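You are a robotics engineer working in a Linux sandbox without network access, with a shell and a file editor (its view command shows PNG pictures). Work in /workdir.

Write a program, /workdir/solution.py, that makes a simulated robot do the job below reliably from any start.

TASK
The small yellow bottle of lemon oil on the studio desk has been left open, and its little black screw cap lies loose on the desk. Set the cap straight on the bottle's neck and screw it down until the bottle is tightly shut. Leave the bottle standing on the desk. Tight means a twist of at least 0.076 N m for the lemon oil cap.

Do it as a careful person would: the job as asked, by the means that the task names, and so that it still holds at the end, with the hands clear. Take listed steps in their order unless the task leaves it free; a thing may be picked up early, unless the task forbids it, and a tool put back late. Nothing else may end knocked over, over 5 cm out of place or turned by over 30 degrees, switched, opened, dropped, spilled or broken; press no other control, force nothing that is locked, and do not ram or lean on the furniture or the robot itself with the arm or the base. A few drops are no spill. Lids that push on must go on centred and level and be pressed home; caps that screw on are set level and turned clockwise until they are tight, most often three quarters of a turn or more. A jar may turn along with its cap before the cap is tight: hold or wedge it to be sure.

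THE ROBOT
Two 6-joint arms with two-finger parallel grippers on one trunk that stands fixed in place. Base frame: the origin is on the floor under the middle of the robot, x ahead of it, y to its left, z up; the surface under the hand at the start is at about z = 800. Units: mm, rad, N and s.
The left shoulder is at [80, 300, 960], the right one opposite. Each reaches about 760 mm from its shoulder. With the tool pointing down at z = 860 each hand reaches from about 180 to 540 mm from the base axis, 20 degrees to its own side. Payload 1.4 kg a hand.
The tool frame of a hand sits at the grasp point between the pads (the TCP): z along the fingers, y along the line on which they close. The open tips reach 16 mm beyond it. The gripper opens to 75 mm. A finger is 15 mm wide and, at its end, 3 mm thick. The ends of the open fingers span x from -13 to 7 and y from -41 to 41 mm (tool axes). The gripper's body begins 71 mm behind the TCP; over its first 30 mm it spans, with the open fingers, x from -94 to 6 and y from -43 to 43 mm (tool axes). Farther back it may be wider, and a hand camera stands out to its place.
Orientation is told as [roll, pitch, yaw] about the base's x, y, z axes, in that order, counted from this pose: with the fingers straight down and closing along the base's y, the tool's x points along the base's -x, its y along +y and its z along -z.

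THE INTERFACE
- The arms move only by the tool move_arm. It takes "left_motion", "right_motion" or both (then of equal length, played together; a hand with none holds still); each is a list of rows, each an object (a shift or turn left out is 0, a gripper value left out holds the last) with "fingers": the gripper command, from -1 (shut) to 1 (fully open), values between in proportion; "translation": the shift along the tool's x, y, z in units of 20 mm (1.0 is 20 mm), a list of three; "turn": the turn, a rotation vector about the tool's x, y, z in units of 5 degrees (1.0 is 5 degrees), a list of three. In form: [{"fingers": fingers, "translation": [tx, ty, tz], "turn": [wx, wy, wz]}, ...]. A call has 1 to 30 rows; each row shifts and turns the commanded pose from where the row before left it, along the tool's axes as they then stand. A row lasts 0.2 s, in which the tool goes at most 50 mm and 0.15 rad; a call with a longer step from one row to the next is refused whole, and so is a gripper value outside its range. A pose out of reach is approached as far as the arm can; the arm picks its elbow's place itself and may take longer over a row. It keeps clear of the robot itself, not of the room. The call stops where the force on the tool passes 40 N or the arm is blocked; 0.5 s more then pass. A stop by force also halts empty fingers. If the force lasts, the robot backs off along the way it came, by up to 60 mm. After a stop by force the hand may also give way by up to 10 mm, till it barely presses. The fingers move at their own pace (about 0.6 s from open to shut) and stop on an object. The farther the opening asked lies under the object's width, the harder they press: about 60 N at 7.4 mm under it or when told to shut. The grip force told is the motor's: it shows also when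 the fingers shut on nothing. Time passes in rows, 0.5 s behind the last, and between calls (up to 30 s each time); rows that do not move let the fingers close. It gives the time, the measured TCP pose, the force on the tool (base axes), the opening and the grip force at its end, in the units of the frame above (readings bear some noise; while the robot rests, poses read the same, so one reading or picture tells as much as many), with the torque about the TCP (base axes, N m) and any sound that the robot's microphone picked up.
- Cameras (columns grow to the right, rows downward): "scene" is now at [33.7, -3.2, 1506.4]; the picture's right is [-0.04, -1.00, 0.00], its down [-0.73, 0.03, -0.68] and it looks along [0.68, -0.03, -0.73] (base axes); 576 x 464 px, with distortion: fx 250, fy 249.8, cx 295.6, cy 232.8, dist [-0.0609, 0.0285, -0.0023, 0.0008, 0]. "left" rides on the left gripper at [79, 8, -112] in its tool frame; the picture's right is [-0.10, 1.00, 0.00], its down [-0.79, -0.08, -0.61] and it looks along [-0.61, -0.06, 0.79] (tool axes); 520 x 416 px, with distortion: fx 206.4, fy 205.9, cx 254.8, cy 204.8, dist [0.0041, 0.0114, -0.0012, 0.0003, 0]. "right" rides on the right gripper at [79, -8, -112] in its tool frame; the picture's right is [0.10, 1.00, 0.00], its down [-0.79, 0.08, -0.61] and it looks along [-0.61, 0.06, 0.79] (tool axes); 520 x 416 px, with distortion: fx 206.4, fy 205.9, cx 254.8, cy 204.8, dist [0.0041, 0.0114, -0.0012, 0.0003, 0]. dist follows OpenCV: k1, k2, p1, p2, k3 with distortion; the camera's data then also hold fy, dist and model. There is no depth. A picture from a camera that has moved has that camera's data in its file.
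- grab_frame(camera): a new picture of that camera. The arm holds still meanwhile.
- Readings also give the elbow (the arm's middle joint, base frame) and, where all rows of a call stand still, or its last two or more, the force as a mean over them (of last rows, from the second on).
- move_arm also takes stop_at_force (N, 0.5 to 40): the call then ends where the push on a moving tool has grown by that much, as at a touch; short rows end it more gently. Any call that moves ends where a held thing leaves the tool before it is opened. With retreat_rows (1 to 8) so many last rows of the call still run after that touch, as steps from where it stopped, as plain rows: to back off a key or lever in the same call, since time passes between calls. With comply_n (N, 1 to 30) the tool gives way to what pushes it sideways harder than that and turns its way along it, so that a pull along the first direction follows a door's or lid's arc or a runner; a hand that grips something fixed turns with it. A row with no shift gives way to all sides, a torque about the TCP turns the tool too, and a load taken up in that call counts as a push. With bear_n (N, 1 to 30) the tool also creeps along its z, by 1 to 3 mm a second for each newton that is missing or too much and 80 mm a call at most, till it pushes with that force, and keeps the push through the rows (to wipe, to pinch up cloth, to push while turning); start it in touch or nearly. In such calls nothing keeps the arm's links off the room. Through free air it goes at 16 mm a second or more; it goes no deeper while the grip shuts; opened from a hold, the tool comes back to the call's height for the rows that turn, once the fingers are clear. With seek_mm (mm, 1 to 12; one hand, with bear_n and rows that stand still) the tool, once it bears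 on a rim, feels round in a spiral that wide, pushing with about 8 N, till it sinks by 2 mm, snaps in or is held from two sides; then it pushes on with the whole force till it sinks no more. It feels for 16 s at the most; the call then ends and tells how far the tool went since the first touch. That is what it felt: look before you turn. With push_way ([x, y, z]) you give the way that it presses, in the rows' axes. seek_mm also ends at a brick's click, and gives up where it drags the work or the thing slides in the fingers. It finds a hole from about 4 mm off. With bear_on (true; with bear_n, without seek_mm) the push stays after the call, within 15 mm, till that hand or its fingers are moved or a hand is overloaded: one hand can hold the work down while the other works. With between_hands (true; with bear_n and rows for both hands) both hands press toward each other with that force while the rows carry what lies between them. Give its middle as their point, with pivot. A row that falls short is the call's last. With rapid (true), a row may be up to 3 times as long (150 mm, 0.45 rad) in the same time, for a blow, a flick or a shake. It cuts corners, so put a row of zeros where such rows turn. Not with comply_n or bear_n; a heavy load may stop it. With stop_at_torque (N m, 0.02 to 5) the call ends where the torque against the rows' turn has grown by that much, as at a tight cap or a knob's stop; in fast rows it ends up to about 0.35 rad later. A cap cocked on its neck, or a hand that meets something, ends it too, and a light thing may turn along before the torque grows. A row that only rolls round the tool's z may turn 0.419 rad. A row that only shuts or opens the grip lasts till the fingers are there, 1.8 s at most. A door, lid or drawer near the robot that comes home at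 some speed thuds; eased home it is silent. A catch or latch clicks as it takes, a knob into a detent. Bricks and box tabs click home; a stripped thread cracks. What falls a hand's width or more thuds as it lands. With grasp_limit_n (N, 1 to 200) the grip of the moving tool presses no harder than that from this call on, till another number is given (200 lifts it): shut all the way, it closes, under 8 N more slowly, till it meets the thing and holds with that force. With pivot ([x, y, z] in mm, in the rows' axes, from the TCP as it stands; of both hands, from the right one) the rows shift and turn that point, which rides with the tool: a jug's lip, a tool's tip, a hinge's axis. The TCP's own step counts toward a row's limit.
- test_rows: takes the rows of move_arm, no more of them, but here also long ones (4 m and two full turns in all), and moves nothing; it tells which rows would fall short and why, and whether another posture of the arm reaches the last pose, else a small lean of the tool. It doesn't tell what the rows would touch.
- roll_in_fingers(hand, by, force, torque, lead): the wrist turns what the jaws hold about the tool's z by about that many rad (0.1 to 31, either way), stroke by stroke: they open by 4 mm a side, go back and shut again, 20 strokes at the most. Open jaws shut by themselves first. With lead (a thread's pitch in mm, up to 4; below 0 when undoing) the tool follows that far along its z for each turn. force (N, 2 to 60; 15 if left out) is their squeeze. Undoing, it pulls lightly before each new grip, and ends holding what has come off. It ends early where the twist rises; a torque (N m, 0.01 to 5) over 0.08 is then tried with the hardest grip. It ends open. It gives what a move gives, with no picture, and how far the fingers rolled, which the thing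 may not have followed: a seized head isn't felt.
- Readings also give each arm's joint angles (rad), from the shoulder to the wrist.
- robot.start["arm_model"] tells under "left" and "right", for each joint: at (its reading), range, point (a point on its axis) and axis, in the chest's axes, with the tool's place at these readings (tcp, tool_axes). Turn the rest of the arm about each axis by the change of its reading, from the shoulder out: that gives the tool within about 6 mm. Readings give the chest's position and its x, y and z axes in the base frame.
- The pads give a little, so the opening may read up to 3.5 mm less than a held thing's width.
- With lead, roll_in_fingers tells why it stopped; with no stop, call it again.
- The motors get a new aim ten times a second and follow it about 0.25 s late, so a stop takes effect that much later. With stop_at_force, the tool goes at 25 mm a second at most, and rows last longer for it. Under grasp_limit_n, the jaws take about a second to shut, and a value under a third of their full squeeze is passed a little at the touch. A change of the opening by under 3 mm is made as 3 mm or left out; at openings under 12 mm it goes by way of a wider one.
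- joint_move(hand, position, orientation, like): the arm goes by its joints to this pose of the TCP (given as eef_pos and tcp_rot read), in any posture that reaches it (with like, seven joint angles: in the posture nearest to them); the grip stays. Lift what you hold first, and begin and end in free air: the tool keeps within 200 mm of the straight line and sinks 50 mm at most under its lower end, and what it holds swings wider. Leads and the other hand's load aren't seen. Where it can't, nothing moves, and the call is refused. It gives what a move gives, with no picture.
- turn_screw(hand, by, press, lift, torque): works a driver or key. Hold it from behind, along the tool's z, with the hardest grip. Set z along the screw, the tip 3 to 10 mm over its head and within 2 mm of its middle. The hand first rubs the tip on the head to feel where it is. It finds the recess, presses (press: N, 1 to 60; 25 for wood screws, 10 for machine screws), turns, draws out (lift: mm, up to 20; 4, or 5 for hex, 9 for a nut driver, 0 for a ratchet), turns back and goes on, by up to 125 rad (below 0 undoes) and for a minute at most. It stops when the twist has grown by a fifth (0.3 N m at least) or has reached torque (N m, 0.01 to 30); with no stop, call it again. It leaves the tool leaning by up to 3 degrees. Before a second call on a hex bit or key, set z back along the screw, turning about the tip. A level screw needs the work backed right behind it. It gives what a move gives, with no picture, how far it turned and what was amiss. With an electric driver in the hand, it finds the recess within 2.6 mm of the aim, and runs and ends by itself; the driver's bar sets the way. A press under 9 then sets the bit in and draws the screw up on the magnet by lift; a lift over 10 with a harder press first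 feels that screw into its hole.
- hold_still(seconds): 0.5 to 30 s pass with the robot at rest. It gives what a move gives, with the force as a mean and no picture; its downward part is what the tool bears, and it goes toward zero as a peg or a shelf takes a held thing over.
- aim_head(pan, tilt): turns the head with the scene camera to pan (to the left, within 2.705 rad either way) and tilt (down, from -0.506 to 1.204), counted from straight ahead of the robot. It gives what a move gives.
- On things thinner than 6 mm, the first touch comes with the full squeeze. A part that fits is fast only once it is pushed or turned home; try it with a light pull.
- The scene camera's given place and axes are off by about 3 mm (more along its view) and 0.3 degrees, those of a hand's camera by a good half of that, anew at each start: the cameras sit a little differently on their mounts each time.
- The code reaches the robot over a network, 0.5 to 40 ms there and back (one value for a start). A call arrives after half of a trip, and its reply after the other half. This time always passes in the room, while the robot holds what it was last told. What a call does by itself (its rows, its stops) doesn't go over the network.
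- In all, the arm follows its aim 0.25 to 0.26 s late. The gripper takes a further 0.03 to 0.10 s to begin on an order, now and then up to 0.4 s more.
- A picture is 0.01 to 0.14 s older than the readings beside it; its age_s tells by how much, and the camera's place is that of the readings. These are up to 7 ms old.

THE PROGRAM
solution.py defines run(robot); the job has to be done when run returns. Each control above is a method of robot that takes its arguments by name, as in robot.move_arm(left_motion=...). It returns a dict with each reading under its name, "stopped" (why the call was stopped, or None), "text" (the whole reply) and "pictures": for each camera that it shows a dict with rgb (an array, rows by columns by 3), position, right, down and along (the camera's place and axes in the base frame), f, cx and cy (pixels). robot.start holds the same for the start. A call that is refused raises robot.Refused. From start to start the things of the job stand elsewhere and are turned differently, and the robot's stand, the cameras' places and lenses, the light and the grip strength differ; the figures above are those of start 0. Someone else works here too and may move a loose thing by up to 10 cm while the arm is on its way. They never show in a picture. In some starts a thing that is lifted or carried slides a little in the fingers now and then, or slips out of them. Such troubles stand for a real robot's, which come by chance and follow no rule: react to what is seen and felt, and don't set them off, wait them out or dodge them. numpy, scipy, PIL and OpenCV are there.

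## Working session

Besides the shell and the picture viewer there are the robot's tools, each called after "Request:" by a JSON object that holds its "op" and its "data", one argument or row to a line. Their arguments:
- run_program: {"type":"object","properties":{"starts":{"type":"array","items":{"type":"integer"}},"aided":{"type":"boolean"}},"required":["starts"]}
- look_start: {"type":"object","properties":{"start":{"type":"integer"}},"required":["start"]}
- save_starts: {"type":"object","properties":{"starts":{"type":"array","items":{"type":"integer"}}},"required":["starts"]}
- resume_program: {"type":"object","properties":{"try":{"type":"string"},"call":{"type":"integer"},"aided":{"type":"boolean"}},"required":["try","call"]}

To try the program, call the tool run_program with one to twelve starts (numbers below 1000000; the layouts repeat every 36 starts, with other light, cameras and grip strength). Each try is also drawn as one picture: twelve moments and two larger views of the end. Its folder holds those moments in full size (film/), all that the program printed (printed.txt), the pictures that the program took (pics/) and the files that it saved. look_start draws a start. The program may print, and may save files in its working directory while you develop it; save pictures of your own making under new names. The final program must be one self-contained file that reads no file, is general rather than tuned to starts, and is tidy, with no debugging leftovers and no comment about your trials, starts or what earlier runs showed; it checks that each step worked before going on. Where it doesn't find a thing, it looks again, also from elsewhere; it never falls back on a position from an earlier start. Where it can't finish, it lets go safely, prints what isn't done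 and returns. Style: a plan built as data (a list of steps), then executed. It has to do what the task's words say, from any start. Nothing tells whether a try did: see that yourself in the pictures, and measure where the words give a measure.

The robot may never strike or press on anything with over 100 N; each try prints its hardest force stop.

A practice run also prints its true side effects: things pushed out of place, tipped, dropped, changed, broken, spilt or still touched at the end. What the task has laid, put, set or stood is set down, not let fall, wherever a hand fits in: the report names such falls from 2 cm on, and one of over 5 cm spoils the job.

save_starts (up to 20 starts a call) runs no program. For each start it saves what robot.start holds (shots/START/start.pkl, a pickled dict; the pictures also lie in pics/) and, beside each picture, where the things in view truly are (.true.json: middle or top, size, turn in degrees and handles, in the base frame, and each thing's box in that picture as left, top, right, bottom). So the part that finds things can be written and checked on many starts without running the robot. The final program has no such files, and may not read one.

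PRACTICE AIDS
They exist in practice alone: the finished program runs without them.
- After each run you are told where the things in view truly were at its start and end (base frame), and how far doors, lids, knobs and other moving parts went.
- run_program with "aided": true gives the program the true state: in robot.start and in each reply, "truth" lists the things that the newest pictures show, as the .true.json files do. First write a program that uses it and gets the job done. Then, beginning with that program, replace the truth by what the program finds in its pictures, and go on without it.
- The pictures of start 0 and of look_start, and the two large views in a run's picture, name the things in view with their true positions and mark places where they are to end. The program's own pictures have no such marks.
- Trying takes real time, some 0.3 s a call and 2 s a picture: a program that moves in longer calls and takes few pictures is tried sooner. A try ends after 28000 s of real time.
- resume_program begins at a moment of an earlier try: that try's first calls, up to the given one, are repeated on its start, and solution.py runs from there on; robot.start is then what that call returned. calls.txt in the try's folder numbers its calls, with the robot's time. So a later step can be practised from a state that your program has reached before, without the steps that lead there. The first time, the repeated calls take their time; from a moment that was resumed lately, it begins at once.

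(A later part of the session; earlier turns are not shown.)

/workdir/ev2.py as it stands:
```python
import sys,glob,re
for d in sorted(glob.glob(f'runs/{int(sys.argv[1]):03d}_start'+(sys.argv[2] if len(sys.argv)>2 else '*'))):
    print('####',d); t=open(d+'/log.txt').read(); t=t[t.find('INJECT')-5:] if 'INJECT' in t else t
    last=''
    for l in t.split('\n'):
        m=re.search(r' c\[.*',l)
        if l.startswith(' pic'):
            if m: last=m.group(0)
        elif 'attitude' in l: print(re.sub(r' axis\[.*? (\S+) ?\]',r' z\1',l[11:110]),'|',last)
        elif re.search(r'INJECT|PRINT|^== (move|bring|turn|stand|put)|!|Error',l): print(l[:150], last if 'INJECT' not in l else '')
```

Request:
{"op": "run_program", "data": {
  "starts": [139,149,130],
  "aided": true
}}

```text
start 139: the program ran to its end; ended at 764 s after 784 calls; force stops 0; side effects: lemon oil/cap is still touched; picture: runs/040_start139/film.png
truly, at the start (base frame, mm): lemon oil bottle middle [439.0, -66.0, 852.0], turned 125.0 degrees; headphones middle [521.0, 245.0, 842.0], turned -70.0 degrees; headphone lead middle [495.0, 423.0, 808.0]; right arrow key middle [367.0, -191.0, 678.0], slid to -0.0 (shut 0.0, open 2.0); microphone boom middle [515.0, -455.0, 1027.0], turned to -0.0 degrees (shut -5.0, open 45.0); down arrow key middle [367.0, -172.0, 678.0], slid to -0.0 (shut 0.0, open 2.0); left arrow key middle [367.0, -152.0, 678.0], slid to -0.0 (shut 0.0, open 2.0); left control key middle [367.0, 136.0, 678.0], slid to -0.0 (shut 0.0, open 2.0); left alt key middle [367.0, 107.0, 678.0], slid to -0.0 (shut 0.0, open 2.0); right control key middle [367.0, -96.0, 678.0], slid to -0.0 (shut 0.0, open 2.0); function key middle [367.0, 82.0, 678.0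], slid to -0.0 (shut 0.0, open 2.0); gate pedal middle [700.0, -295.0, 820.0], turned -95.0 degrees; chorus pedal footswitch middle [696.0, -217.0, 847.0], slid to -0.0 (shut 0.0, open 4.0); right alt key middle [367.0, -66.0, 678.0], slid to -0.0 (shut 0.0, open 2.0); lemon oil cap middle [530.0, -10.0, 811.0], turned -90.0 degrees; gate pedal depth knob middle [733.0, -313.0, 848.0], turned to 108.0 degrees (shut 0.0, open 270.0)
truly, at the end (base frame, mm): lemon oil bottle middle [383.0, 47.0, 852.0], turned 144.0 degrees; lemon oil cap middle [423.0, 115.0, 811.0], turned -170.0 degrees; headphones middle [522.0, 248.0, 842.0], turned -69.0 degrees; left shift key middle [391.0, 135.0, 678.0], slid to -0.0 (shut 0.0, open 2.0); x key middle [391.0, 90.0, 678.0], slid to -0.0 (shut 0.0, open 2.0); c key middle [391.0, 71.0, 678.0], slid to -0.0 (shut 0.0, open 2.0); left alt key middle [367.0, 107.0, 678.0], slid to -0.0 (shut 0.0, open 2.0); left control key middle [367.0, 136.0, 678.0], slid to -0.0 (shut 0.0, open 2.0); function key middle [367.0, 82.0, 678.0], slid to -0.0 (shut 0.0, open 2.0); v key middle [391.0, 51.0, 678.0], slid to -0.0 (shut 0.0, open 2.0); b key middle [391.0, 32.0, 678.0], slid to -0.0 (shut 0.0, open 2.0); n key middle [391.0, 12.0, 678.0], slid to -0.0 (shut 0.0, open 2.0); space bar middle [367.0, 10.0, 678.0], slid to -0.0 (shut 0.0, open 2.0); m key middle [391.0, -7.0, 678.0], slid to -0.0 (shut 0.0, open 2.0); comma key middle [391.0, -27.0, 678.0], slid to -0.0 (shut 0.0, open 2.0); computer keyboard middle [409.0, -30.0, 667.0], turned -90.0 degrees
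truly, parts that move: right arrow key slides from 0 (shut) to 2 (open) mm: -0 at the start, -0 to -0 on the way, -0 at the end; microphone boom turns from -5 (shut) to 45 (open) degrees: -0 at the start, -0 to -0 on the way, -0 at the end; down arrow key slides from 0 (shut) to 2 (open) mm: -0 at the start, -0 to -0 on the way, -0 at the end; left arrow key slides from 0 (shut) to 2 (open) mm: -0 at the start, -0 to -0 on the way, -0 at the end; left control key slides from 0 (shut) to 2 (open) mm: -0 at the start, -0 to -0 on the way, -0 at the end; left alt key slides from 0 (shut) to 2 (open) mm: -0 at the start, -0 to -0 on the way, -0 at the end; right control key slides from 0 (shut) to 2 (open) mm: -0 at the start, -0 to -0 on the way, -0 at the end; function key slides from 0 (shut) to 2 (open) mm: -0 at the start, -0 to -0 on the way, -0 at the end
Could not turn the cap the right way up: laid askew.
Could not pick the cap up: the cap does not stand on its rim.
Could not turn the cap the right way up: the left arm does not get to its place.
picked the cap up

start 149: the program ran to its end; ended at 776 s after 778 calls; force stops 0; side effects: lemon oil/cap is still touched; picture: runs/040_start149/film.png
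truly, at the start (base frame, mm): lemon oil bottle middle [401.0, -48.0, 852.0], turned 168.0 degrees; headphones middle [471.0, 295.0, 842.0], turned -70.0 degrees; headphone lead middle [445.0, 473.0, 808.0]; left control key middle [317.0, 186.0, 678.0], slid to -0.0 (shut 0.0, open 2.0); microphone boom middle [465.0, -405.0, 1027.0], turned to -0.0 degrees (shut -5.0, open 45.0); left alt key middle [317.0, 157.0, 678.0], slid to -0.0 (shut 0.0, open 2.0); right arrow key middle [317.0, -141.0, 678.0], slid to -0.0 (shut 0.0, open 2.0); function key middle [317.0, 132.0, 678.0], slid to -0.0 (shut 0.0, open 2.0); down arrow key middle [317.0, -122.0, 678.0], slid to -0.0 (shut 0.0, open 2.0); left arrow key middle [317.0, -102.0, 678.0], slid to -0.0 (shut 0.0, open 2.0); space bar middle [317.0, 60.0, 678.0], slid to -0.0 (shut 0.0, open 2.0); gate pedal footswitch middle [616.0, -242.0, 847.0], slid to -0.0 (shut 0.0, open 4.0); lemon oil cap middle [480.0, 40.0, 811.0], turned -90.0 degrees; right control key middle [317.0, -46.0, 678.0], slid to -0.0 (shut 0.0, open 2.0); right alt key middle [317.0, -16.0, 678.0], slid to -0.0 (shut 0.0, open 2.0); gate pedal middle [650.0, -245.0, 820.0], turned -95.0 degrees
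truly, at the end (base frame, mm): lemon oil bottle middle [336.0, -14.0, 852.0], turned 173.0 degrees; lemon oil cap middle [383.0, 37.0, 811.0], turned -54.0 degrees; computer keyboard middle [359.0, 20.0, 667.0], turned -90.0 degrees; space bar middle [317.0, 60.0, 678.0], slid to -0.0 (shut 0.0, open 2.0); right alt key middle [317.0, -16.0, 678.0], slid to -0.0 (shut 0.0, open 2.0); right control key middle [317.0, -46.0, 678.0], slid to -0.0 (shut 0.0, open 2.0); function key middle [317.0, 132.0, 678.0], slid to -0.0 (shut 0.0, open 2.0); left alt key middle [317.0, 157.0, 678.0], slid to -0.0 (shut 0.0, open 2.0); left arrow key middle [317.0, -102.0, 678.0], slid to -0.0 (shut 0.0, open 2.0); left control key middle [317.0, 186.0, 678.0], slid to -0.0 (shut 0.0, open 2.0); down arrow key middle [317.0, -122.0, 678.0], slid to -0.0 (shut 0.0, open 2.0); right arrow key middle [317.0, -141.0, 678.0], slid to -0.0 (shut 0.0, open 2.0); headphones middle [471.0, 295.0, 842.0], turned -70.0 degrees; microphone boom middle [465.0, -405.0, 1027.0], turned to -0.0 degrees (shut -5.0, open 45.0); keyboard tray middle [550.0, -62.0, 649.0], slid to 0.0 (shut 0.0, open 260.0); pick box middle [670.0, -85.0, 823.0], turned -78.0 degrees
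truly, parts that move: left control key slides from 0 (shut) to 2 (open) mm: -0 at the start, -0 to -0 on the way, -0 at the end; microphone boom turns from -5 (shut) to 45 (open) degrees: -0 at the start, -0 to -0 on the way, -0 at the end; left alt key slides from 0 (shut) to 2 (open) mm: -0 at the start, -0 to -0 on the way, -0 at the end; right arrow key slides from 0 (shut) to 2 (open) mm: -0 at the start, -0 to -0 on the way, -0 at the end; function key slides from 0 (shut) to 2 (open) mm: -0 at the start, -0 to -0 on the way, -0 at the end; down arrow key slides from 0 (shut) to 2 (open) mm: -0 at the start, -0 to -0 on the way, -0 at the end; left arrow key slides from 0 (shut) to 2 (open) mm: -0 at the start, -0 to -0 on the way, -0 at the end; space bar slides from 0 (shut) to 2 (open) mm: -0 at the start, -0 to -0 on the way, -0 at the end
Could not turn the cap the right way up: laid askew.
Could not pick the cap up: the cap does not stand on its rim.
Could not turn the cap the right way up: the left arm does not get to its place.
picked the cap up

start 130: the program ran to its end; ended at 283 s after 285 calls; force stops 0; side effects: lemon oil/cap is still touched; picture: runs/040_start130/film.png
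truly, at the start (base frame, mm): lemon oil bottle middle [497.0, -28.0, 852.0], turned 12.0 degrees; headphones middle [421.0, 295.0, 842.0], turned -70.0 degrees; headphone lead middle [395.0, 473.0, 808.0]; chorus pedal footswitch middle [596.0, -167.0, 847.0], slid to -0.0 (shut 0.0, open 4.0); gate pedal middle [600.0, -245.0, 820.0], turned -95.0 degrees; microphone boom middle [415.0, -405.0, 1027.0], turned to -0.0 degrees (shut -5.0, open 45.0); left control key middle [267.0, 186.0, 678.0], slid to -0.0 (shut 0.0, open 2.0); gate pedal depth knob middle [633.0, -263.0, 848.0], turned to 108.0 degrees (shut 0.0, open 270.0); gate pedal level knob middle [635.0, -233.0, 848.0], turned to 108.0 degrees (shut 0.0, open 270.0); left alt key middle [267.0, 157.0, 678.0], slid to -0.0 (shut 0.0, open 2.0); right arrow key middle [267.0, -141.0, 678.0], slid to -0.0 (shut 0.0, open 2.0); chorus pedal middle [630.0, -165.0, 820.0], turned -86.0 degrees; down arrow key middle [267.0, -122.0, 678.0], slid to -0.0 (shut 0.0, open 2.0); preamp power switch middle [632.0, -340.0, 911.0], turned to 38.0 degrees (shut 0.0, open 38.0); function key middle [267.0, 132.0, 678.0], slid to -0.0 (shut 0.0, open 2.0); left arrow key middle [267.0, -102.0, 678.0], slid to -0.0 (shut 0.0, open 2.0)
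truly, at the end (base frame, mm): lemon oil bottle middle [338.0, -15.0, 852.0], turned 39.0 degrees; lemon oil cap middle [374.0, 41.0, 811.0], turned -94.0 degrees; computer keyboard middle [309.0, 20.0, 667.0], turned -90.0 degrees; space bar middle [267.0, 60.0, 678.0], slid to -0.0 (shut 0.0, open 2.0); right alt key middle [267.0, -16.0, 678.0], slid to -0.0 (shut 0.0, open 2.0); right control key middle [267.0, -46.0, 678.0], slid to -0.0 (shut 0.0, open 2.0); function key middle [267.0, 132.0, 678.0], slid to -0.0 (shut 0.0, open 2.0); left alt key middle [267.0, 157.0, 678.0], slid to -0.0 (shut 0.0, open 2.0); microphone boom middle [415.0, -405.0, 1027.0], turned to -0.0 degrees (shut -5.0, open 45.0); left arrow key middle [267.0, -102.0, 678.0], slid to -0.0 (shut 0.0, open 2.0); left control key middle [267.0, 186.0, 678.0], slid to -0.0 (shut 0.0, open 2.0); keyboard tray middle [500.0, -62.0, 649.0], slid to 0.0 (shut 0.0, open 260.0); down arrow key middle [267.0, -122.0, 678.0], slid to -0.0 (shut 0.0, open 2.0); headphones middle [421.0, 295.0, 842.0], turned -70.0 degrees; right arrow key middle [267.0, -141.0, 678.0], slid to -0.0 (shut 0.0, open 2.0); pick box middle [620.0, -85.0, 823.0], turned -78.0 degrees
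truly, parts that move: chorus pedal footswitch slides from 0 (shut) to 4 (open) mm: -0 at the start, -0 to -0 on the way, -0 at the end; microphone boom turns from -5 (shut) to 45 (open) degrees: -0 at the start, -0 to -0 on the way, -0 at the end; left control key slides from 0 (shut) to 2 (open) mm: -0 at the start, -0 to -0 on the way, -0 at the end; gate pedal depth knob turns from 0 (shut) to 270 (open) degrees: 108 at the start, 108 to 108 on the way, 108 at the end; gate pedal level knob turns from 0 (shut) to 270 (open) degrees: 108 at the start, 108 to 108 on the way, 108 at the end; left alt key slides from 0 (shut) to 2 (open) mm: -0 at the start, -0 to -0 on the way, -0 at the end; right arrow key slides from 0 (shut) to 2 (open) mm: -0 at the start, -0 to -0 on the way, -0 at the end; down arrow key slides from 0 (shut) to 2 (open) mm: -0 at the start, -0 to -0 on the way, -0 at the end
Could not turn the cap the right way up: the left arm does not get to its place.
picked the cap up
```

```bash
cd /workdir && python ev2.py 40 | cut -c1-130
```

```text
#### runs/040_start130
== move the bottle out of the way @ 10  c[430, 40, 811] t0 y-90
== bring the fallen cap where it can be turned @ 63  c[430, 40, 811] t0 y-90
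f40 [430.6  34.7 795.8] z1. yaw0 stand0.96 lie0.67 |  c[430, 40, 811] t0 y-90
f59 [429.9  32.3 799.4] z1. yaw0 stand1.00 lie0.76 |  c[430, 40, 811] t0 y-90
f98 [342.8  37.8 789.6] z1. yaw0 stand0.91 lie0.75 |  c[341, 66, 811] t0 y-96
f117 [335.8  53.3 796.5] z1. yaw0 stand1.00 lie0.55 |  c[341, 66, 811] t0 y-96
   ! left hand out of reach, approached as far as the arm can: row 1 (row 1: joint 4 at its end (1 is at the shoulder); short by 3
   ! left hand out of reach, approached as far as the arm can: row 1 (row 1: joint 4 at its end (1 is at the shoulder); short by 4
   ! left hand out of reach, approached as far as the arm can: row 1 (row 1: joint 4 at its end (1 is at the shoulder); short by 4
   ! left hand out of reach, approached as far as the arm can: row 1 (row 1: joint 4 at its end (1 is at the shoulder); short by 5
   ! left hand out of reach, approached as far as the arm can: row 1 (row 1: joint 4 at its end (1 is at the shoulder); short by 5
   ! left hand out of reach, approached as far as the arm can: row 1 (row 1: joint 4 at its end (1 is at the shoulder); short by 7
PRINT Could not turn the cap the right way up: the left arm does not get to its place.  c[341, 66, 811] t0 y-96
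   ! left hand out of reach, approached as far as the arm can: row 1 (row 1: joint 4 at its end (1 is at the shoulder); short by 9
== turn the cap the right way up @ 140  c[341, 66, 811] t0 y-96
f152 [337.3  53.5 791.4] z1. yaw0 stand0.92 lie0.65 |  c[341, 66, 811] t0 y-96
f169 [337.7  56.8 796.7] z1. yaw0 stand0.92 lie0.65 |  c[341, 66, 811] t0 y-96
f186 [338.2  56.9 797. ] z1. yaw0 stand0.87 lie0.64 |  c[341, 66, 811] t0 y-96
== stand the cap within upright reach @ 167  c[341, 66, 811] t0 y-96
f223 [342.4  52.9 793.8] z1. yaw0 stand0.90 lie0.72 |  c[341, 66, 811] t0 y-96
f242 [338.7  54.2 798.2] z1. yaw0 stand0.93 lie0.74 |  c[341, 66, 811] t0 y-96
== stand the bottle within upright reach @ 209  c[375, 43, 811] t0 y-96
f295 [374.   34.9 795.4] z1. yaw0 stand0.88 lie0.67 |  c[375, 43, 811] t0 y-96
f312 [372.1  34.7 797.7] z1. yaw0 stand0.90 lie0.59 |  c[375, 43, 811] t0 y-96
f329 [372.2  34.7 797.7] z1. yaw0 stand0.89 lie0.62 |  c[375, 43, 811] t0 y-96
PRINT picked the cap up  c[375, 43, 811] t0 y-96
#### runs/040_start139
!!!! INJECT askew 90 
PRINT Could not turn the cap the right way up: laid askew. 
== stand the cap within upright reach @ 179  c[371, 122, 811] t90 y155
f160 [372.  121.1 802.3] z0. yaw57 stand0.47 lie0.91 |  c[371, 122, 811] t90 y155
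f179 [372.2 120.4 802. ] z0. yaw58 stand0.58 lie0.89 |  c[371, 122, 811] t90 y155
== stand the bottle within upright reach @ 222  c[420, 118, 811] t90 y159
f236 [420.5 119.4 801.9] z0. yaw62 stand0.60 lie0.83 |  c[420, 118, 811] t90 y159
f255 [419.4 117.3 803.1] z0. yaw62 stand0.62 lie0.81 |  c[420, 118, 811] t90 y159
f274 [419.6 117.2 802.9] z0. yaw63 stand0.60 lie0.81 |  c[420, 118, 811] t90 y159
PRINT Could not pick the cap up: the cap does not stand on its rim.  c[420, 118, 811] t90 y159
== move the bottle out of the way @ 293  c[420, 118, 811] t90 y159
== bring the fallen cap where it can be turned @ 344  c[420, 118, 811] t90 y159
f335 [420.9 119.9 799.3] z0. yaw63 stand0.56 lie0.87 |  c[420, 118, 811] t90 y159
f354 [419.6 118.9 803.3] z0. yaw61 stand0.65 lie0.92 |  c[420, 118, 811] t90 y159
== turn the cap the right way up @ 386  c[371, 118, 811] t90 y157
f393 [372.1 119.3 801.3] z0. yaw60 stand0.60 lie0.91 |  c[371, 118, 811] t90 y157
f412 [371.3 117.  802.6] z0. yaw60 stand0.64 lie0.85 |  c[371, 118, 811] t90 y157
f431 [371.3 117.  803.4] z0. yaw60 stand0.62 lie0.92 |  c[371, 118, 811] t90 y157
f450 [376.  108.1 799.8] z0. yaw60 stand0.71 lie0.89 |  c[371, 118, 811] t90 y157
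f469 [370.1 115.4 800.7] z0. yaw150 stand0.70 lie1.00 |  c[369, 116, 811] t90 y-113
f488 [367.6 115.1 804.7] z0. yaw150 stand0.52 lie0.88 |  c[369, 116, 811] t90 y-113
f505 [375.8 110.1 800.3] z-1. yaw-180 stand0.91 lie0.68 |  c[375, 112, 811] t180 y-114
f524 [377.7 109.6 788.3] z1. yaw0 stand0.74 lie0.60 |  c[375, 112, 811] t180 y-114
PRINT Could not turn the cap the right way up: the left arm does not get to its place.  c[375, 112, 811] t180 y-114
   ! left hand out of reach, approached as far as the arm can: row 7 (row 7: joint 4 at its end (1 is at the shoulder); short by 2
== bring the fallen cap where it can be turned @ 514  c[375, 112, 811] t180 y-114
f559 [376.1 116.  796.4] z-1. yaw-180 stand0.98 lie0.62 |  c[375, 112, 811] t180 y-114
f576 [379.3 111.5 796.4] z-1. yaw-180 stand0.79 lie0.77 |  c[375, 112, 811] t180 y-114
== turn the cap the right way up @ 563  c[373, 116, 811] t180 y-115
f611 [376.7 118.9 796.1] z-1. yaw-180 stand0.96 lie0.63 |  c[373, 116, 811] t180 y-115
f628 [374.2 115.8 802.2] z-1. yaw-180 stand1.00 lie0.66 |  c[373, 116, 811] t180 y-115
f645 [373.9 115.  802.2] z-1. yaw-180 stand1.00 lie0.68 |  c[373, 116, 811] t180 y-115
f662 [374.1 114.5 801.1] z-1. yaw-180 stand0.75 lie0.58 |  c[373, 116, 811] t180 y-115
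f679 [371.4 129.8 801.1] z0. yaw144 stand0.65 lie1.00 |  c[369, 129, 811] t90 y-119
f698 [368.5 131.  804.6] z0. yaw145 stand0.57 lie0.97 |  c[369, 129, 811] t90 y-119
f715 [377.6 111.7 802. ] z1. yaw0 stand1.00 lie0.67 |  c[377, 112, 811] t0 y-171
== stand the cap within upright reach @ 683  c[377, 112, 811] t0 y-171
f750 [380.7 111.5 798.2] z1. yaw0 stand1.00 lie0.71 |  c[377, 112, 811] t0 y-171
f767 [379.2 110.6 801. ] z1. yaw0 stand1.00 lie0.75 |  c[377, 112, 811] t0 y-171
== stand the bottle within upright reach @ 724  c[422, 114, 811] t0 y-169
f818 [423.4 115.2 801.7] z1. yaw0 stand1.00 lie0.62 |  c[422, 114, 811] t0 y-169
f835 [422.2 113.  802.1] z1. yaw0 stand1.00 lie0.65 |  c[422, 114, 811] t0 y-169
f852 [422.  113.2 802.6] z1. yaw0 stand1.00 lie0.60 |  c[422, 114, 811] t0 y-169
PRINT picked the cap up  c[422, 114, 811] t0 y-169
#### runs/040_start149
!!!! INJECT askew 140 
PRINT Could not turn the cap the right way up: laid askew. 
== stand the cap within upright reach @ 196  c[343, 69, 811] t90 y95
f171 [342.9  52.6 805.2] z0. yaw-1 stand0.59 lie1.00 |  c[343, 69, 811] t90 y95
f192 [345.1  51.9 805.4] z0. yaw-1 stand0.54 lie0.99 |  c[343, 69, 811] t90 y95
== stand the bottle within upright reach @ 235  c[385, 35, 811] t90 y92
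f247 [386.1  21.  805.6] z0. yaw-4 stand0.60 lie1.00 |  c[385, 35, 811] t90 y92
f266 [386.2  19.5 804. ] z0. yaw-4 stand0.57 lie1.00 |  c[385, 35, 811] t90 y92
f285 [386.6  19.4 803.7] z0. yaw-4 stand0.55 lie1.00 |  c[385, 35, 811] t90 y92
PRINT Could not pick the cap up: the cap does not stand on its rim.  c[385, 35, 811] t90 y92
== move the bottle out of the way @ 298  c[385, 35, 811] t90 y92
== bring the fallen cap where it can be turned @ 343  c[385, 35, 811] t90 y92
f344 [385.2  21.1 805.6] z0. yaw-3 stand0.53 lie1.00 |  c[385, 35, 811] t90 y92
f365 [387.3  19.2 805.8] z0. yaw-3 stand0.52 lie0.92 |  c[385, 35, 811] t90 y92
== turn the cap the right way up @ 387  c[347, 60, 811] t90 y89
f410 [347.7  49.7 804.9] z0. yaw-6 stand0.55 lie1.00 |  c[347, 60, 811] t90 y89
f429 [348.1  45.9 803.2] z0. yaw-7 stand0.51 lie1.00 |  c[347, 60, 811] t90 y89
f450 [348.   45.7 803.1] z0. yaw-7 stand0.59 lie1.00 |  c[347, 60, 811] t90 y89
f471 [353.6  49.8 819. ] z0. yaw-6 stand0.46 lie0.72 |  c[347, 60, 811] t90 y89
f490 [355.   36.2 804.4] z0. yaw48 stand0.67 lie0.90 |  c[355, 50, 811] t90 y145
f509 [358.1  27.3 806.9] z0. yaw48 stand0.78 lie0.95 |  c[355, 50, 811] t90 y145
f528 [346.   45.8 802.9] z0. yaw140 stand0.75 lie0.99 |  c[344, 59, 811] t90 y-124
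f547 [341.4  46.4 800.3] z0. yaw139 stand0.60 lie0.93 |  c[344, 59, 811] t90 y-124
f564 [344.   45.1 803.6] z-1. yaw-180 stand0.94 lie0.66 |  c[342, 59, 811] t180 y-171
f581 [344.1  40.4 769.8] z0. yaw137 stand0.70 lie0.72 |  c[342, 59, 811] t180 y-171
PRINT Could not turn the cap the right way up: the left arm does not get to its place.  c[342, 59, 811] t180 y-171
== turn the cap the right way up @ 550  c[342, 59, 811] t180 y-171
f618 [343.5  51.6 804.6] z-1. yaw-180 stand0.98 lie0.72 |  c[342, 59, 811] t180 y-171
f635 [343.4  46.9 804.8] z-1. yaw-180 stand0.96 lie0.66 |  c[342, 59, 811] t180 y-171
f652 [343.1  45.9 805.2] z-1. yaw-180 stand0.99 lie0.67 |  c[342, 59, 811] t180 y-171
f669 [343.4  43.7 790.8] z1. yaw0 stand0.82 lie0.58 |  c[342, 59, 811] t180 y-171
f686 [333.1  46.6 803.4] z0. yaw134 stand0.68 lie0.93 |  c[332, 58, 811] t90 y-130
f705 [329.8  46.2 801.6] z0. yaw133 stand0.60 lie0.99 |  c[332, 58, 811] t90 y-130
f722 [343.3  47.8 804.8] z1. yaw0 stand0.96 lie0.69 |  c[342, 60, 811] t0 y-54
== stand the cap within upright reach @ 669  c[342, 60, 811] t0 y-54
f757 [339.8  42.  805.3] z1. yaw0 stand0.98 lie0.80 |  c[342, 60, 811] t0 y-54
f774 [342.1  42.3 806.4] z1. yaw0 stand1.00 lie0.74 |  c[342, 60, 811] t0 y-54
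== stand the bottle within upright reach @ 709  c[385, 39, 811] t0 y-53
f825 [385.1  25.1 805.6] z1. yaw0 stand1.00 lie0.76 |  c[385, 39, 811] t0 y-53
f842 [385.4  23.6 804.2] z1. yaw0 stand1.00 lie0.63 |  c[385, 39, 811] t0 y-53
f859 [385.3  23.7 804.7] z1. yaw0 stand1.00 lie0.68 |  c[385, 39, 811] t0 y-53
PRINT picked the cap up  c[385, 39, 811] t0 y-53
```

```bash
cd /workdir; ls; cat mk.sh; wc -l src/*; cat src/c_job.py
```

```text
at.py
bias.py
cal.py
calib.py
collect.py
dist.py
dr.py
e1.py
e10.py
e11.py
e12.py
e2.py
e3.py
e4.py
e5.py
e6.py
e7.py
e8.py
e9.py
early.pkl
ed.py
ev.py
ev2.py
fa.py
fm.py
fr.py
fr2.py
fz.py
g.py
k2.py
k3.py
k4.py
kin.py
kp.py
last.sh
lib.py
low.py
mk.sh
mont.py
mv.py
o2.py
o3.py
ov.py
ovl.py
pics
plan.py
pp.py
pr.py
rel.py
rep.sh
room.py
runs
sd.py
sh.py
shots
sm.py
solution.py
solution_036.py
src
src_v1
src_v2
src_v3
src_v4
src_v5
start0
stiff.py
t_free.py
t_near.py
t_scene.py
tab.py
vis.py
x1.py
x2.py
x3.py
x4.py
z.py
zc.py
#!/bin/bash
cd /workdir
if [ "$1" = final ]; then cat src/a_vision.py src/b_arm.py src/c_job.py > solution.py
else cat src/a_vision.py src/b_arm.py src/c_job.py src/z_dev.py $1 > solution.py; fi
python -c "import ast;ast.parse(open('/workdir/solution.py').read())"
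  302 src/a_vision.py
  188 src/b_arm.py
  517 src/c_job.py
   75 src/z_dev.py
 1082 total


# --------------------------------------------------------------------- job

class Grasp(namedtuple('Grasp', 'height depth opening force far near')):
    """How a thing is gripped, and from which distances it is looked at first."""

    def place(self, pose, axes):
        return pose.at(self.height) - self.depth * axes[:, 2]


GRASPS = {BOTTLE: Grasp(height=48, depth=-8, opening=75, force=30, far=110, near=45),
          CAP: Grasp(height=13.5, depth=9, opening=44, force=40, far=115, near=28)}

PARK = {'left': (-10, 235, 160), 'right': (13, 220, 145)}  # yaw, reach, height
ON_DESK = (10, 0.5, 0.2)  # how far a standing thing may be from a guess: sideways, in height, in tilt
BOTTLE_LEAN = 50
UPRIGHT_REACH, BOTTLE_REACH, CAP_REACH = 432, 415, 400     # from the left arm's base
ROOM = 50            # free desk around the bottle's axis
HAND_ROOM = 68       # from the left hand's lane to the bottle's axis
LEEWAY = 15          # added to that for a bottle that is yet to be stood there
TURNING_REACH, ASIDE_REACH = 355, 500  # of a fallen cap, and of the bottle meanwhile
TURNING_ROOM = 135   # from a fallen cap to the bottle's axis
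TIPPING_LEANS = (-20, 45)  # far enough for the cap to drop onto its next side
CARRY_HEIGHT = 10
SEAT = 89.0          # height of the loose cap's rim on the bottle
SIGHT_TRIM = (0.5, 0.3)  # along and across the line of sight, for the outlines' blur
AIMS = ((0, 0), (0, 0), (0.6, 0), (0, 0.6), (-0.6, 0), (0, -0.6), (0.9, 0.9), (-0.9, -0.9))
HIGH_LEAN = 8        # the wrist cannot hold the tool upright far above the desk
SET_ROLL, FIRST_ROLL, LAST_ROLL = 80, 105, 30
RUN_PRESSES, TIGHT_PRESSES = (12, 20, 25, 28), (28, 28, 32, 32)  # one stroke for each
SURE_TWIST = 0.1     # over that of the freely running cap; 0.076 is asked for


class Job:
    def __init__(self, robot):
        self.robot = robot
        self.left, self.right = Arm(robot, 'left'), Arm(robot, 'right')
        self.bottle = self.cap = self.room = self.home = self.work_spot = self.loose_rim = None
        self.fallen = self.capped = self.run_down = self.tight = False
        self.aside = self.false_gap = 0.0
        self.leeway = LEEWAY
        self.twists = []

    # Finding things

    def head_view(self):
        return View(self.robot.grab_frame(camera='scene')['pictures']['scene'])

    def views(self):
        """Pictures of the desk: from the head, and then from either hand."""
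        for pan, tilt in ((0, 1.0), (-0.4, 0.85), (0.4, 1.15)):
            self.robot.aim_head(pan=pan, tilt=tilt)
            yield self.head_view()
        for arm in (self.left, self.right):
            yaw = arm.bearing(DESK_GRID.mean(0))
            arm.move(arm.ahead(yaw, 280, 170), facing(yaw, 20))
            view = arm.look()
            self.park(arm)
            yield view

    def look_over_desk(self):
        self.park(self.left)
        self.park(self.right)
        bottle = None
        for view in self.views():
            if not bottle:
                bottle, overview = find(view, BOTTLE, DESK_GRID, ON_DESK), view
            if not bottle:
                continue
            self.capped = self.run_down or bool(find(view, CAP, square(bottle.at(SEAT), 8, 2), (10, 3, 0.2)))
            loose = not (self.capped or self.left.holding)
            self.bottle = bottle
            self.cap = find(view, CAP, DESK_GRID, ON_DESK, least_merit=0.3) if loose else None
            if self.cap or not loose:
                self.room = free_room(overview, bottle, self.cap)
                return
        raise Trouble(f'the {"cap" if bottle else "bottle"} is not to be seen')

    def locate(self, arm, shape, guess):
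        if shape is CAP:
            return cap_attitude(arm.look(), guess)[0]
        pose = find_again(arm.look(), BOTTLE, guess)
        if not pose:
            raise Trouble('the bottle is not where it was')
        return arm.level_by(pose)

    def mind_bottle(self, cap):
        """Before the left hand goes down to the cap: see that the bottle is clear, and level by it."""
        view = self.left.look()
        cap = find_again(view, CAP, cap) or cap
        bottle = find(view, BOTTLE, square(cap.foot, 100, 4), (10, 8, 4))
        if bottle and self.lane_gap(cap.foot, bottle.foot) < HAND_ROOM - 20:
            raise Trouble('the bottle stands in the way')
        bottle = find_again(view, BOTTLE, self.bottle)
        if bottle and level_distance(bottle.foot, cap.foot) < 200:
            self.left.level_by(bottle)

    # Choosing places

    def room_at(self, point):
        return self.room[level_distance(DESK_GRID, point).argmin()]

    def first_free(self, spots):
        return max(spots, key=lambda spot: min(self.room_at(spot), ROOM))

    def lane_gap(self, goal, foot):
        """How far the foot is from the lane that the left hand needs to reach the goal."""
        yaw = self.left.bearing(goal)
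        lane = self.left.ahead(yaw, 240, 0), goal + 50 * heading(yaw)
        return level_distance(foot, nearest_on_way(*lane, foot))

    def bottle_spot(self):
        """Where the cap is to be screwed on: within upright reach, and well to the right of the cap."""
        arm, foot = self.left, self.bottle.foot
        if arm.reach(foot) < UPRIGHT_REACH and self.room_at(foot) > ROOM - 12 and arm.bearing(foot) < -33:
            return foot
        wanted = np.clip(arm.bearing(self.cap.foot) - 13, -50, -42) if self.cap else -45
        return self.first_free([arm.ahead(yaw, BOTTLE_REACH, 0) for yaw in np.arange(wanted, -25, 0.5)])

    def cap_spot(self):
        """Where the cap is to be picked up: within upright reach, and clear of the bottle's spot."""
        arm, foot, beside = self.left, self.cap.foot, self.bottle_spot()
        if self.fallen:
            spot = self.first_free([arm.ahead(yaw, TURNING_REACH, 0) for yaw in range(-40, -29)])
            return foot if level_distance(foot, spot) < 15 else spot
        gap = HAND_ROOM + (self.leeway - 3 if self.bottle_misplaced() else 0)
        if arm.reach(foot) < UPRIGHT_REACH and self.lane_gap(foot, beside) > gap:
            return foot
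        clear = arm.bearing(beside) + np.degrees((HAND_ROOM + self.leeway) / BOTTLE_REACH)
        return arm.ahead(max(arm.bearing(foot), clear), CAP_REACH, 0)

    def blocks_cap(self, foot):
        way = np.linspace(self.cap.foot, self.cap_spot(), 5)
        cramped = self.fallen and level_distance(way[-1], foot) < TURNING_ROOM
        return cramped or min(self.lane_gap(place, foot) for place in way) < HAND_ROOM

    # Handling things

    def draw_back(self):
        """Bring the hands in level, out from under anything that hangs over the desk."""
        for arm in (self.left, self.right):
            yaw, (_, reach, _) = arm.bearing(arm.position), PARK[arm.side]
            arm.move(arm.ahead(yaw, reach, arm.position[2] - DESK), facing(yaw))

    def park(self, arm):
        yaw, reach, height = PARK[arm.side]
        if np.linalg.norm(arm.position - arm.ahead(yaw, reach, height)) < 20:
            return
        now = arm.bearing(arm.position)
        rise = max(DESK + height - 10 - arm.position[2], 0)
        arm.shift(rise * UP - 0.3 * rise * heading(now))
        arm.move(arm.ahead(now, min(arm.reach(arm.position), 300), height), facing(now, 10))
        arm.move(arm.ahead(yaw, reach, height), facing(yaw))

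    def approach(self, arm, shape, pose, lean):
        """Come in along the arm's own line, and look twice on the way.

        Tells where the thing stands as the head sees it and as the hand does, and the tool's axes.
        """
        grasp, yaw = GRASPS[shape], arm.bearing(pose.foot)
        axes, high_axes = facing(yaw, lean), facing(yaw, max(lean, HIGH_LEAN))
        back = -facing(yaw, 0.6 * lean)[:, 2]
        far = grasp.place(pose, axes) + grasp.far * back
        arm.open(grasp.opening)
        arm.move(arm.ahead(yaw, 260, 150), facing(yaw, lean / 3))
        arm.move(arm.ahead(yaw, min(arm.reach(far), 330 + 3 * lean), 150), high_axes)
        arm.settle(far, high_axes, within=3)
        if shape is CAP:
            self.mind_bottle(pose)
        by_head = find(self.head_view(), shape, square(pose.foot, 48, 4), ON_DESK) or pose
        pose = self.locate(arm, shape, by_head)
        arm.settle(grasp.place(pose, axes) + grasp.near * back, axes)
        return by_head, self.locate(arm, shape, pose), axes

    def take(self, arm, shape, pose, axes):
        arm.settle(GRASPS[shape].place(pose, axes), axes, within=1, pace=10)
        arm.grip(shape, GRASPS[shape].force)

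    def carry(self, arm, shape, pose, stops, lean):
        """Take the thing, carry it low over the desk along these points, and stand it at the last."""
        by_head, by_hand, axes = self.approach(arm, shape, pose, lean)
        self.take(arm, shape, by_hand, axes)
        if shape is BOTTLE and self.home is None:
            self.home = by_head.foot
        standing, lead = arm.position[2], GRASPS[shape].depth * np.sin(np.radians(lean))
        height = standing + CARRY_HEIGHT
        arm.lift(CARRY_HEIGHT - 2)
        for stop in np.add(stops, by_hand.foot - by_head.foot):
            start, goal = arm.position, stop - lead * heading(arm.bearing(stop))
            for place in np.linspace(start, goal, int(level_distance(start, goal) / 40) + 2)[1:]:
                arm.move(at_height(place, height), facing(arm.bearing(place), lean), pace=10)
                if arm.read('ft_force')[2] > LIGHT_TOUCH:  # it drags on the desk
                    arm.lift(CARRY_HEIGHT - 2)
                    height = arm.position[2]
        self.set_down(arm, at_height(goal, standing))
        arm.shift(-60 * facing(arm.bearing(arm.position), 0.6 * lean)[:, 2], pace=10)
        self.look_over_desk()
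        landed = self.bottle if shape is BOTTLE else self.cap
        if not landed or level_distance(landed.foot, stops[-1]) > 30:
            raise Trouble(f'the {shape.name} does not stand where it was put')

    def set_down(self, arm, place):
        arm.lower(place)
        arm.open(GRASPS[arm.holding].opening)

    def carry_bottle(self, spot):
        start, stops = self.bottle.foot, [spot]
        if self.cap:
            passing = nearest_on_way(start, spot, self.cap.foot) - self.cap.foot
            if np.linalg.norm(passing) < 60:
                stops.insert(0, self.cap.foot + 80 * unit(passing))
        self.carry(self.right, BOTTLE, self.bottle, stops, BOTTLE_LEAN)

    # Making things ready

    def put_cap_down(self):
        arm = self.left
        spots = [arm.ahead(yaw, CAP_REACH, 0) for yaw in range(-50, -20)]
        spot = max(spots, key=lambda at: min(self.room_at(at), self.lane_gap(at, self.bottle.foot) - 25, ROOM))
        for height, lean in ((152, HIGH_LEAN), (135, 0)):
            arm.settle(spot + height * UP, facing(arm.bearing(spot), lean), within=3)
        self.set_down(arm, spot + (GRASPS[CAP].height + GRASPS[CAP].depth) * UP)

    def clear_way(self):
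        spot = self.bottle_spot()
        if self.blocks_cap(spot):
            yaw = min(self.left.bearing(self.cap.foot), self.left.bearing(self.cap_spot())) - 13
            reaches = range(ASIDE_REACH if self.fallen else BOTTLE_REACH, 600, 5)
            spot = self.first_free([self.left.ahead(yaw, reach, 0) for reach in reaches])
        self.carry_bottle(spot)
        if self.bottle_in_way():
            raise Trouble('the bottle is still in the way')

    def bring_cap(self):
        lean = np.clip((self.left.reach(self.cap.foot) - 400) / 5.3, 10, 45)
        self.carry(self.left, CAP, self.cap, [self.cap_spot()], lean)

    def bring_bottle(self):
        self.carry_bottle(self.bottle_spot())
        if self.bottle_misplaced() or self.cap_misplaced():
            self.leeway += 5
            raise Trouble('the bottle does not stand within reach and clear of the cap')

    def pick_cap(self):
        _, pose, axes = self.approach(self.left, CAP, self.cap, 0)
        self.fallen = cap_attitude(self.left.look(), pose)[1] @ UP < 0.5
        if self.fallen:
            raise Trouble('the cap does not stand on its rim')
        self.take(self.left, CAP, pose, axes)
        self.cap = None

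    # Righting a fallen cap

    def inspect_cap(self, pose, axes):
        grasp = GRASPS[CAP]
        self.left.settle(grasp.place(pose, axes) + grasp.near * UP, axes, within=3)
        return cap_attitude(self.left.look(), pose)

    def turn_cap(self, pose, spot, before, after):
        """Grip the cap with the tool in one attitude, and set it down at the spot in another."""
        arm, grasp = self.left, GRASPS[CAP]
        self.take(arm, CAP, self.inspect_cap(pose, before)[0], before)
        arm.lift(CARRY_HEIGHT + 5)
        arm.settle(grasp.place(spot, after) + (CARRY_HEIGHT + 5) * UP, after, within=3)
        self.set_down(arm, grasp.place(spot, after))
        arm.lift(grasp.near)

    def right_cap(self):
        """Line a lying cap up with the arm; tip it a quarter turn at a time till it stands on its rim."""
        _, spot, upright = self.approach(self.left, CAP, self.cap, 0)
        yaw, pose = self.left.bearing(spot.foot), spot
        for _ in range(8):
            pose, axis = self.inspect_cap(pose, upright)
            if axis @ UP > 0.5:
                self.fallen = False
                return self.look_over_desk()
            askew = (yaw - np.degrees(np.arctan2(axis[1], axis[0])) + 12) % 180 - 12
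            if axis @ UP < -0.5 or askew < 12:
                self.turn_cap(pose, spot, *[facing(yaw, lean) for lean in TIPPING_LEANS])
            else:  # beyond the wrist's roll, the cap is gripped by its ends
                self.turn_cap(pose, spot, facing(yaw, 0, -askew if askew < 105 else 90 - askew), upright)
            pose = spot
        raise Trouble('the cap does not come to stand on its rim')

    # Setting the cap on

    def hover(self):
        """Bring the left hand level above the bottle, a little beyond it, so that the top shows."""
        arm = self.left
        now, yaw = arm.bearing(arm.position), arm.bearing(self.bottle.foot)
        arm.settle(arm.ahead(now, min(arm.reach(arm.position), 385), 152), facing(now, HIGH_LEAN), within=4)
        for height, beyond, lean in ((152, 25, HIGH_LEAN / 2), (144, 12, 0)):
            place = self.bottle.at(height) + beyond * heading(yaw + SET_ROLL)
            arm.settle(place, facing(yaw, lean, SET_ROLL), within=3)
            self.bottle = self.locate(arm, BOTTLE, self.bottle)
        self.work_spot = self.bottle.foot

    def aim_cap(self, aim):
        """The way from the middle of the held cap's rim to the middle of the neck's top."""
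        arm, view = self.left, self.left.look()
        foot = arm.position + arm.axes @ [0, 0, GRASPS[CAP].depth + GRASPS[CAP].height]
        cap, support = fit(view, CAP, Pose(foot, -arm.axes[:, 2]), (4, 3, 2))
        if support < 0.5:
            raise Trouble('the cap does not sit well in the fingers')
        bottle, support = fit(view, BOTTLE, self.bottle, (3, 3, 0.1), CAP.solids(cap))
        if support < 0.4:
            raise Trouble('the bottle is not where it was')
        self.bottle, self.aside = Pose(bottle.foot, UP), (cap.foot - arm.position) @ arm.axes[:, 1]
        sight = cap.foot - view.origin
        along = unit(sight * [1, 1, 0])
        trim = np.add(SIGHT_TRIM, aim) @ [along, np.cross(UP, along)] + self.false_gap * sight / sight[2]
        return self.bottle.at(BOTTLE.height) - cap.foot + trim

    def feed_cap(self, aim):
        """Steer the cap down by sight. Tells whether it went over the neck."""
        arm = self.left
        for _ in range(60):
            way = self.aim_cap(aim)
            gap = max(-way[2], 0)
            if way[2] > 4:
                return True
            if arm.read('ft_force')[2] > (LIGHT_TOUCH if gap < 4 else TOUCH):
                self.false_gap = np.clip(self.false_gap - way[2], -3, 3)
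                break
            centred = np.clip(2 - 2 * level_distance(way, 0) / (0.7 + 0.2 * abs(way[2] + 0.5)), -0.3, 1)
            arm.shift(way * [0.6, 0.6, 0] - centred * min(1.5 + 0.3 * gap, 6) * UP)
        return False

    def set_cap(self):
        arm, self.false_gap = self.left, 0.0
        for aim in AIMS:
            if self.feed_cap(aim):
                break
            arm.lift(4)
        else:
            raise Trouble('the cap does not go onto the neck')
        self.capped = True
        for _ in range(8):
            way = self.aim_cap(aim)
            if way[2] > BOTTLE.height - SEAT - 4 or arm.read('ft_force')[2] > LIGHT_TOUCH:
                break
            arm.shift(way * [0.5, 0.5, 0] - 3 * UP)
        arm.open(GRASPS[CAP].opening)

    # Screwing it down

    def rim_height(self):
        """Look at the capped bottle from above it. Tells how high the cap's rim stands on it."""
        view = self.left.look()
        cover = CAP.solids(Pose(self.bottle.at(SEAT - 1.5), UP))
        bottle, support = fit(view, BOTTLE, self.bottle, (5, 5, 1), cover)
        cap, cap_support = fit(view, CAP, Pose(bottle.at(SEAT - 1.5), bottle.axis), (0.5, 3, 1))
        if min(support, cap_support) < 0.4:
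            raise Trouble('the capped bottle is not where it was')
        self.bottle = self.left.level_by(bottle)
        return (cap.foot - bottle.foot) @ bottle.axis

    def over_cap(self, roll):
        """The pose in which the open fingers stand around the cap."""
        axes = facing(self.left.bearing(self.bottle.foot), 0, roll)
        return self.bottle.at(SEAT + 20) - self.aside * axes[:, 1], axes

    def ease_off(self, axes):
        """End the push. As the soft arm springs back it drags the bottle, so stand that in its spot again."""
        arm = self.left
        arm.bear(0, arm.position, axes)
        arm.settle(at_height(self.work_spot, arm.position[2]), axes, within=3, pace=5)

    def wind_back(self):
        """Turn the open hand back for the next stroke. Tells the height of the cap's rim."""
        place, axes = self.over_cap(FIRST_ROLL)
        self.left.open(GRASPS[CAP].opening)
        self.left.settle(place + 10 * UP, axes, within=3, pace=10)
        return self.rim_height()

    def stroke(self, press):
        """One clockwise stroke, with the bottle pressed onto the desk. Tells how far the twist has risen."""
        arm, twists = self.left, []
        place, axes = self.over_cap(FIRST_ROLL)
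        arm.settle(place, axes, within=0.7)
        arm.grip(CAP, 60)
        place = arm.position
        arm.bear(press, place, axes)
        for roll in np.linspace(FIRST_ROLL, LAST_ROLL, 21)[1:]:
            _, axes = self.over_cap(roll)
            arm.press(press, place, axes)
            twists.append(arm.read('ft_torque')[2])
        self.ease_off(axes)
        self.twists.append(np.mean(twists[4:]))
        return self.twist_rise()

    def twist_rise(self):
        return self.twists[-1] - min(self.twists)

    def run_cap_down(self):
        rim = self.wind_back()
        if self.loose_rim is None:
            self.loose_rim = rim
        for press in RUN_PRESSES:
            self.stroke(press)
            rim = self.wind_back()
        if rim > self.loose_rim - 1:
            raise Trouble('the cap does not come down')
        self.run_down = True

    def tighten_cap(self):
        """A tight cap resists through a whole stroke, in which it takes the bottle along."""
        for press in TIGHT_PRESSES:
            self.wind_back()
            if self.stroke(press) > SURE_TWIST:
                self.tight = True
                self.wind_back()
                return
        raise Trouble('the twist does not rise')

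    def return_bottle(self):
        self.carry_bottle(self.home)

    def make_safe(self):
        """Let go of what can stand where it is; a cap that is held high is lifted clear of the neck."""
        for arm in (self.left, self.right):
            if not arm.holding:
                arm.open()
            elif self.capped and arm.holding is CAP:
                arm.bear(0, arm.position, arm.axes)
                arm.open()
            elif arm.holding is BOTTLE or arm.position[2] < DESK + BOTTLE.body:
                self.set_down(arm, at_height(arm.position, DESK + GRASPS[arm.holding].height))
            elif arm.position[2] < DESK + 135:
                arm.lift(10)

    # When a step is called for

    def always(self):
        return True

    def cap_in_hand(self):
        return bool(self.left.holding)

    def cap_on_desk(self):
        return bool(self.cap)

    def bottle_in_way(self):
        return self.cap_on_desk() and self.blocks_cap(self.bottle.foot)

    def cap_misplaced(self):
        return self.cap_on_desk() and level_distance(self.cap.foot, self.cap_spot()) > 0

    def cap_fallen(self):
        return self.cap_on_desk() and self.fallen

    def fallen_cap_misplaced(self):
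        return self.cap_fallen() and self.cap_misplaced()

    def bottle_misplaced(self):
        return self.not_tight() and level_distance(self.bottle.foot, self.bottle_spot()) > 0

    def not_run_down(self):
        return not self.run_down

    def not_tight(self):
        return not self.tight

    def bottle_away(self):
        return self.home is not None and level_distance(self.bottle.foot, self.home) > 30


Step = namedtuple('Step', 'name needed action')
MAKE_WAY = [Step('draw the hands back', Job.always, Job.draw_back)]
WITHDRAW = [Step('withdraw', Job.always, Job.look_over_desk)]
TIDY_UP = WITHDRAW + [Step('stand the bottle back in its place', Job.bottle_away, Job.return_bottle)]
PLAN = [Step('look over the desk', Job.always, Job.look_over_desk),
        Step('move the bottle out of the way', Job.bottle_in_way, Job.clear_way),
        Step('bring the fallen cap where it can be turned', Job.fallen_cap_misplaced, Job.bring_cap),
        Step('turn the cap the right way up', Job.cap_fallen, Job.right_cap),
        Step('stand the cap within upright reach', Job.cap_misplaced, Job.bring_cap),
        Step('stand the bottle within upright reach', Job.bottle_misplaced, Job.bring_bottle),
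        Step('pick the cap up', Job.cap_on_desk, Job.pick_cap),
        Step('bring the hand above the bottle', Job.not_tight, Job.hover),
        Step('set the cap on the neck', Job.cap_in_hand, Job.set_cap),
        Step('run the cap down the thread', Job.not_run_down, Job.run_cap_down),
        Step('tighten the cap', Job.not_tight, Job.tighten_cap)] + TIDY_UP
RECOVERY = [Step('let go', Job.always, Job.make_safe),
            Step('look for room for the cap', Job.cap_in_hand, Job.look_over_desk),
            Step('put the cap down again', Job.cap_in_hand, Job.put_cap_down)]
GIVE_UP = TIDY_UP + RECOVERY + WITHDRAW
ROUNDS = 10


def attempt(job, step):
    """Carry out the step if it is called for. Tells whether all went well."""
    try:
        if step.needed(job):
            step.action(job)
    except Trouble as trouble:
        print(f'Could not {step.name}: {trouble}.')
        return False
    return True


def run(robot):
    job = Job(robot)
    for step in MAKE_WAY:
        attempt(job, step)
    for _ in range(ROUNDS):
        if all(attempt(job, step) for step in PLAN):
            print(f'The bottle stands on the desk, shut with a twist of {job.twist_rise():.2f} N m.')
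            return
        for step in RECOVERY:
            attempt(job, step)
    for step in GIVE_UP:
        attempt(job, step)
    if not job.tight:
        print('Not done: the cap is not screwed tight.')
    if job.bottle_away():
        print('Not done: the bottle is not back in its place.')
```

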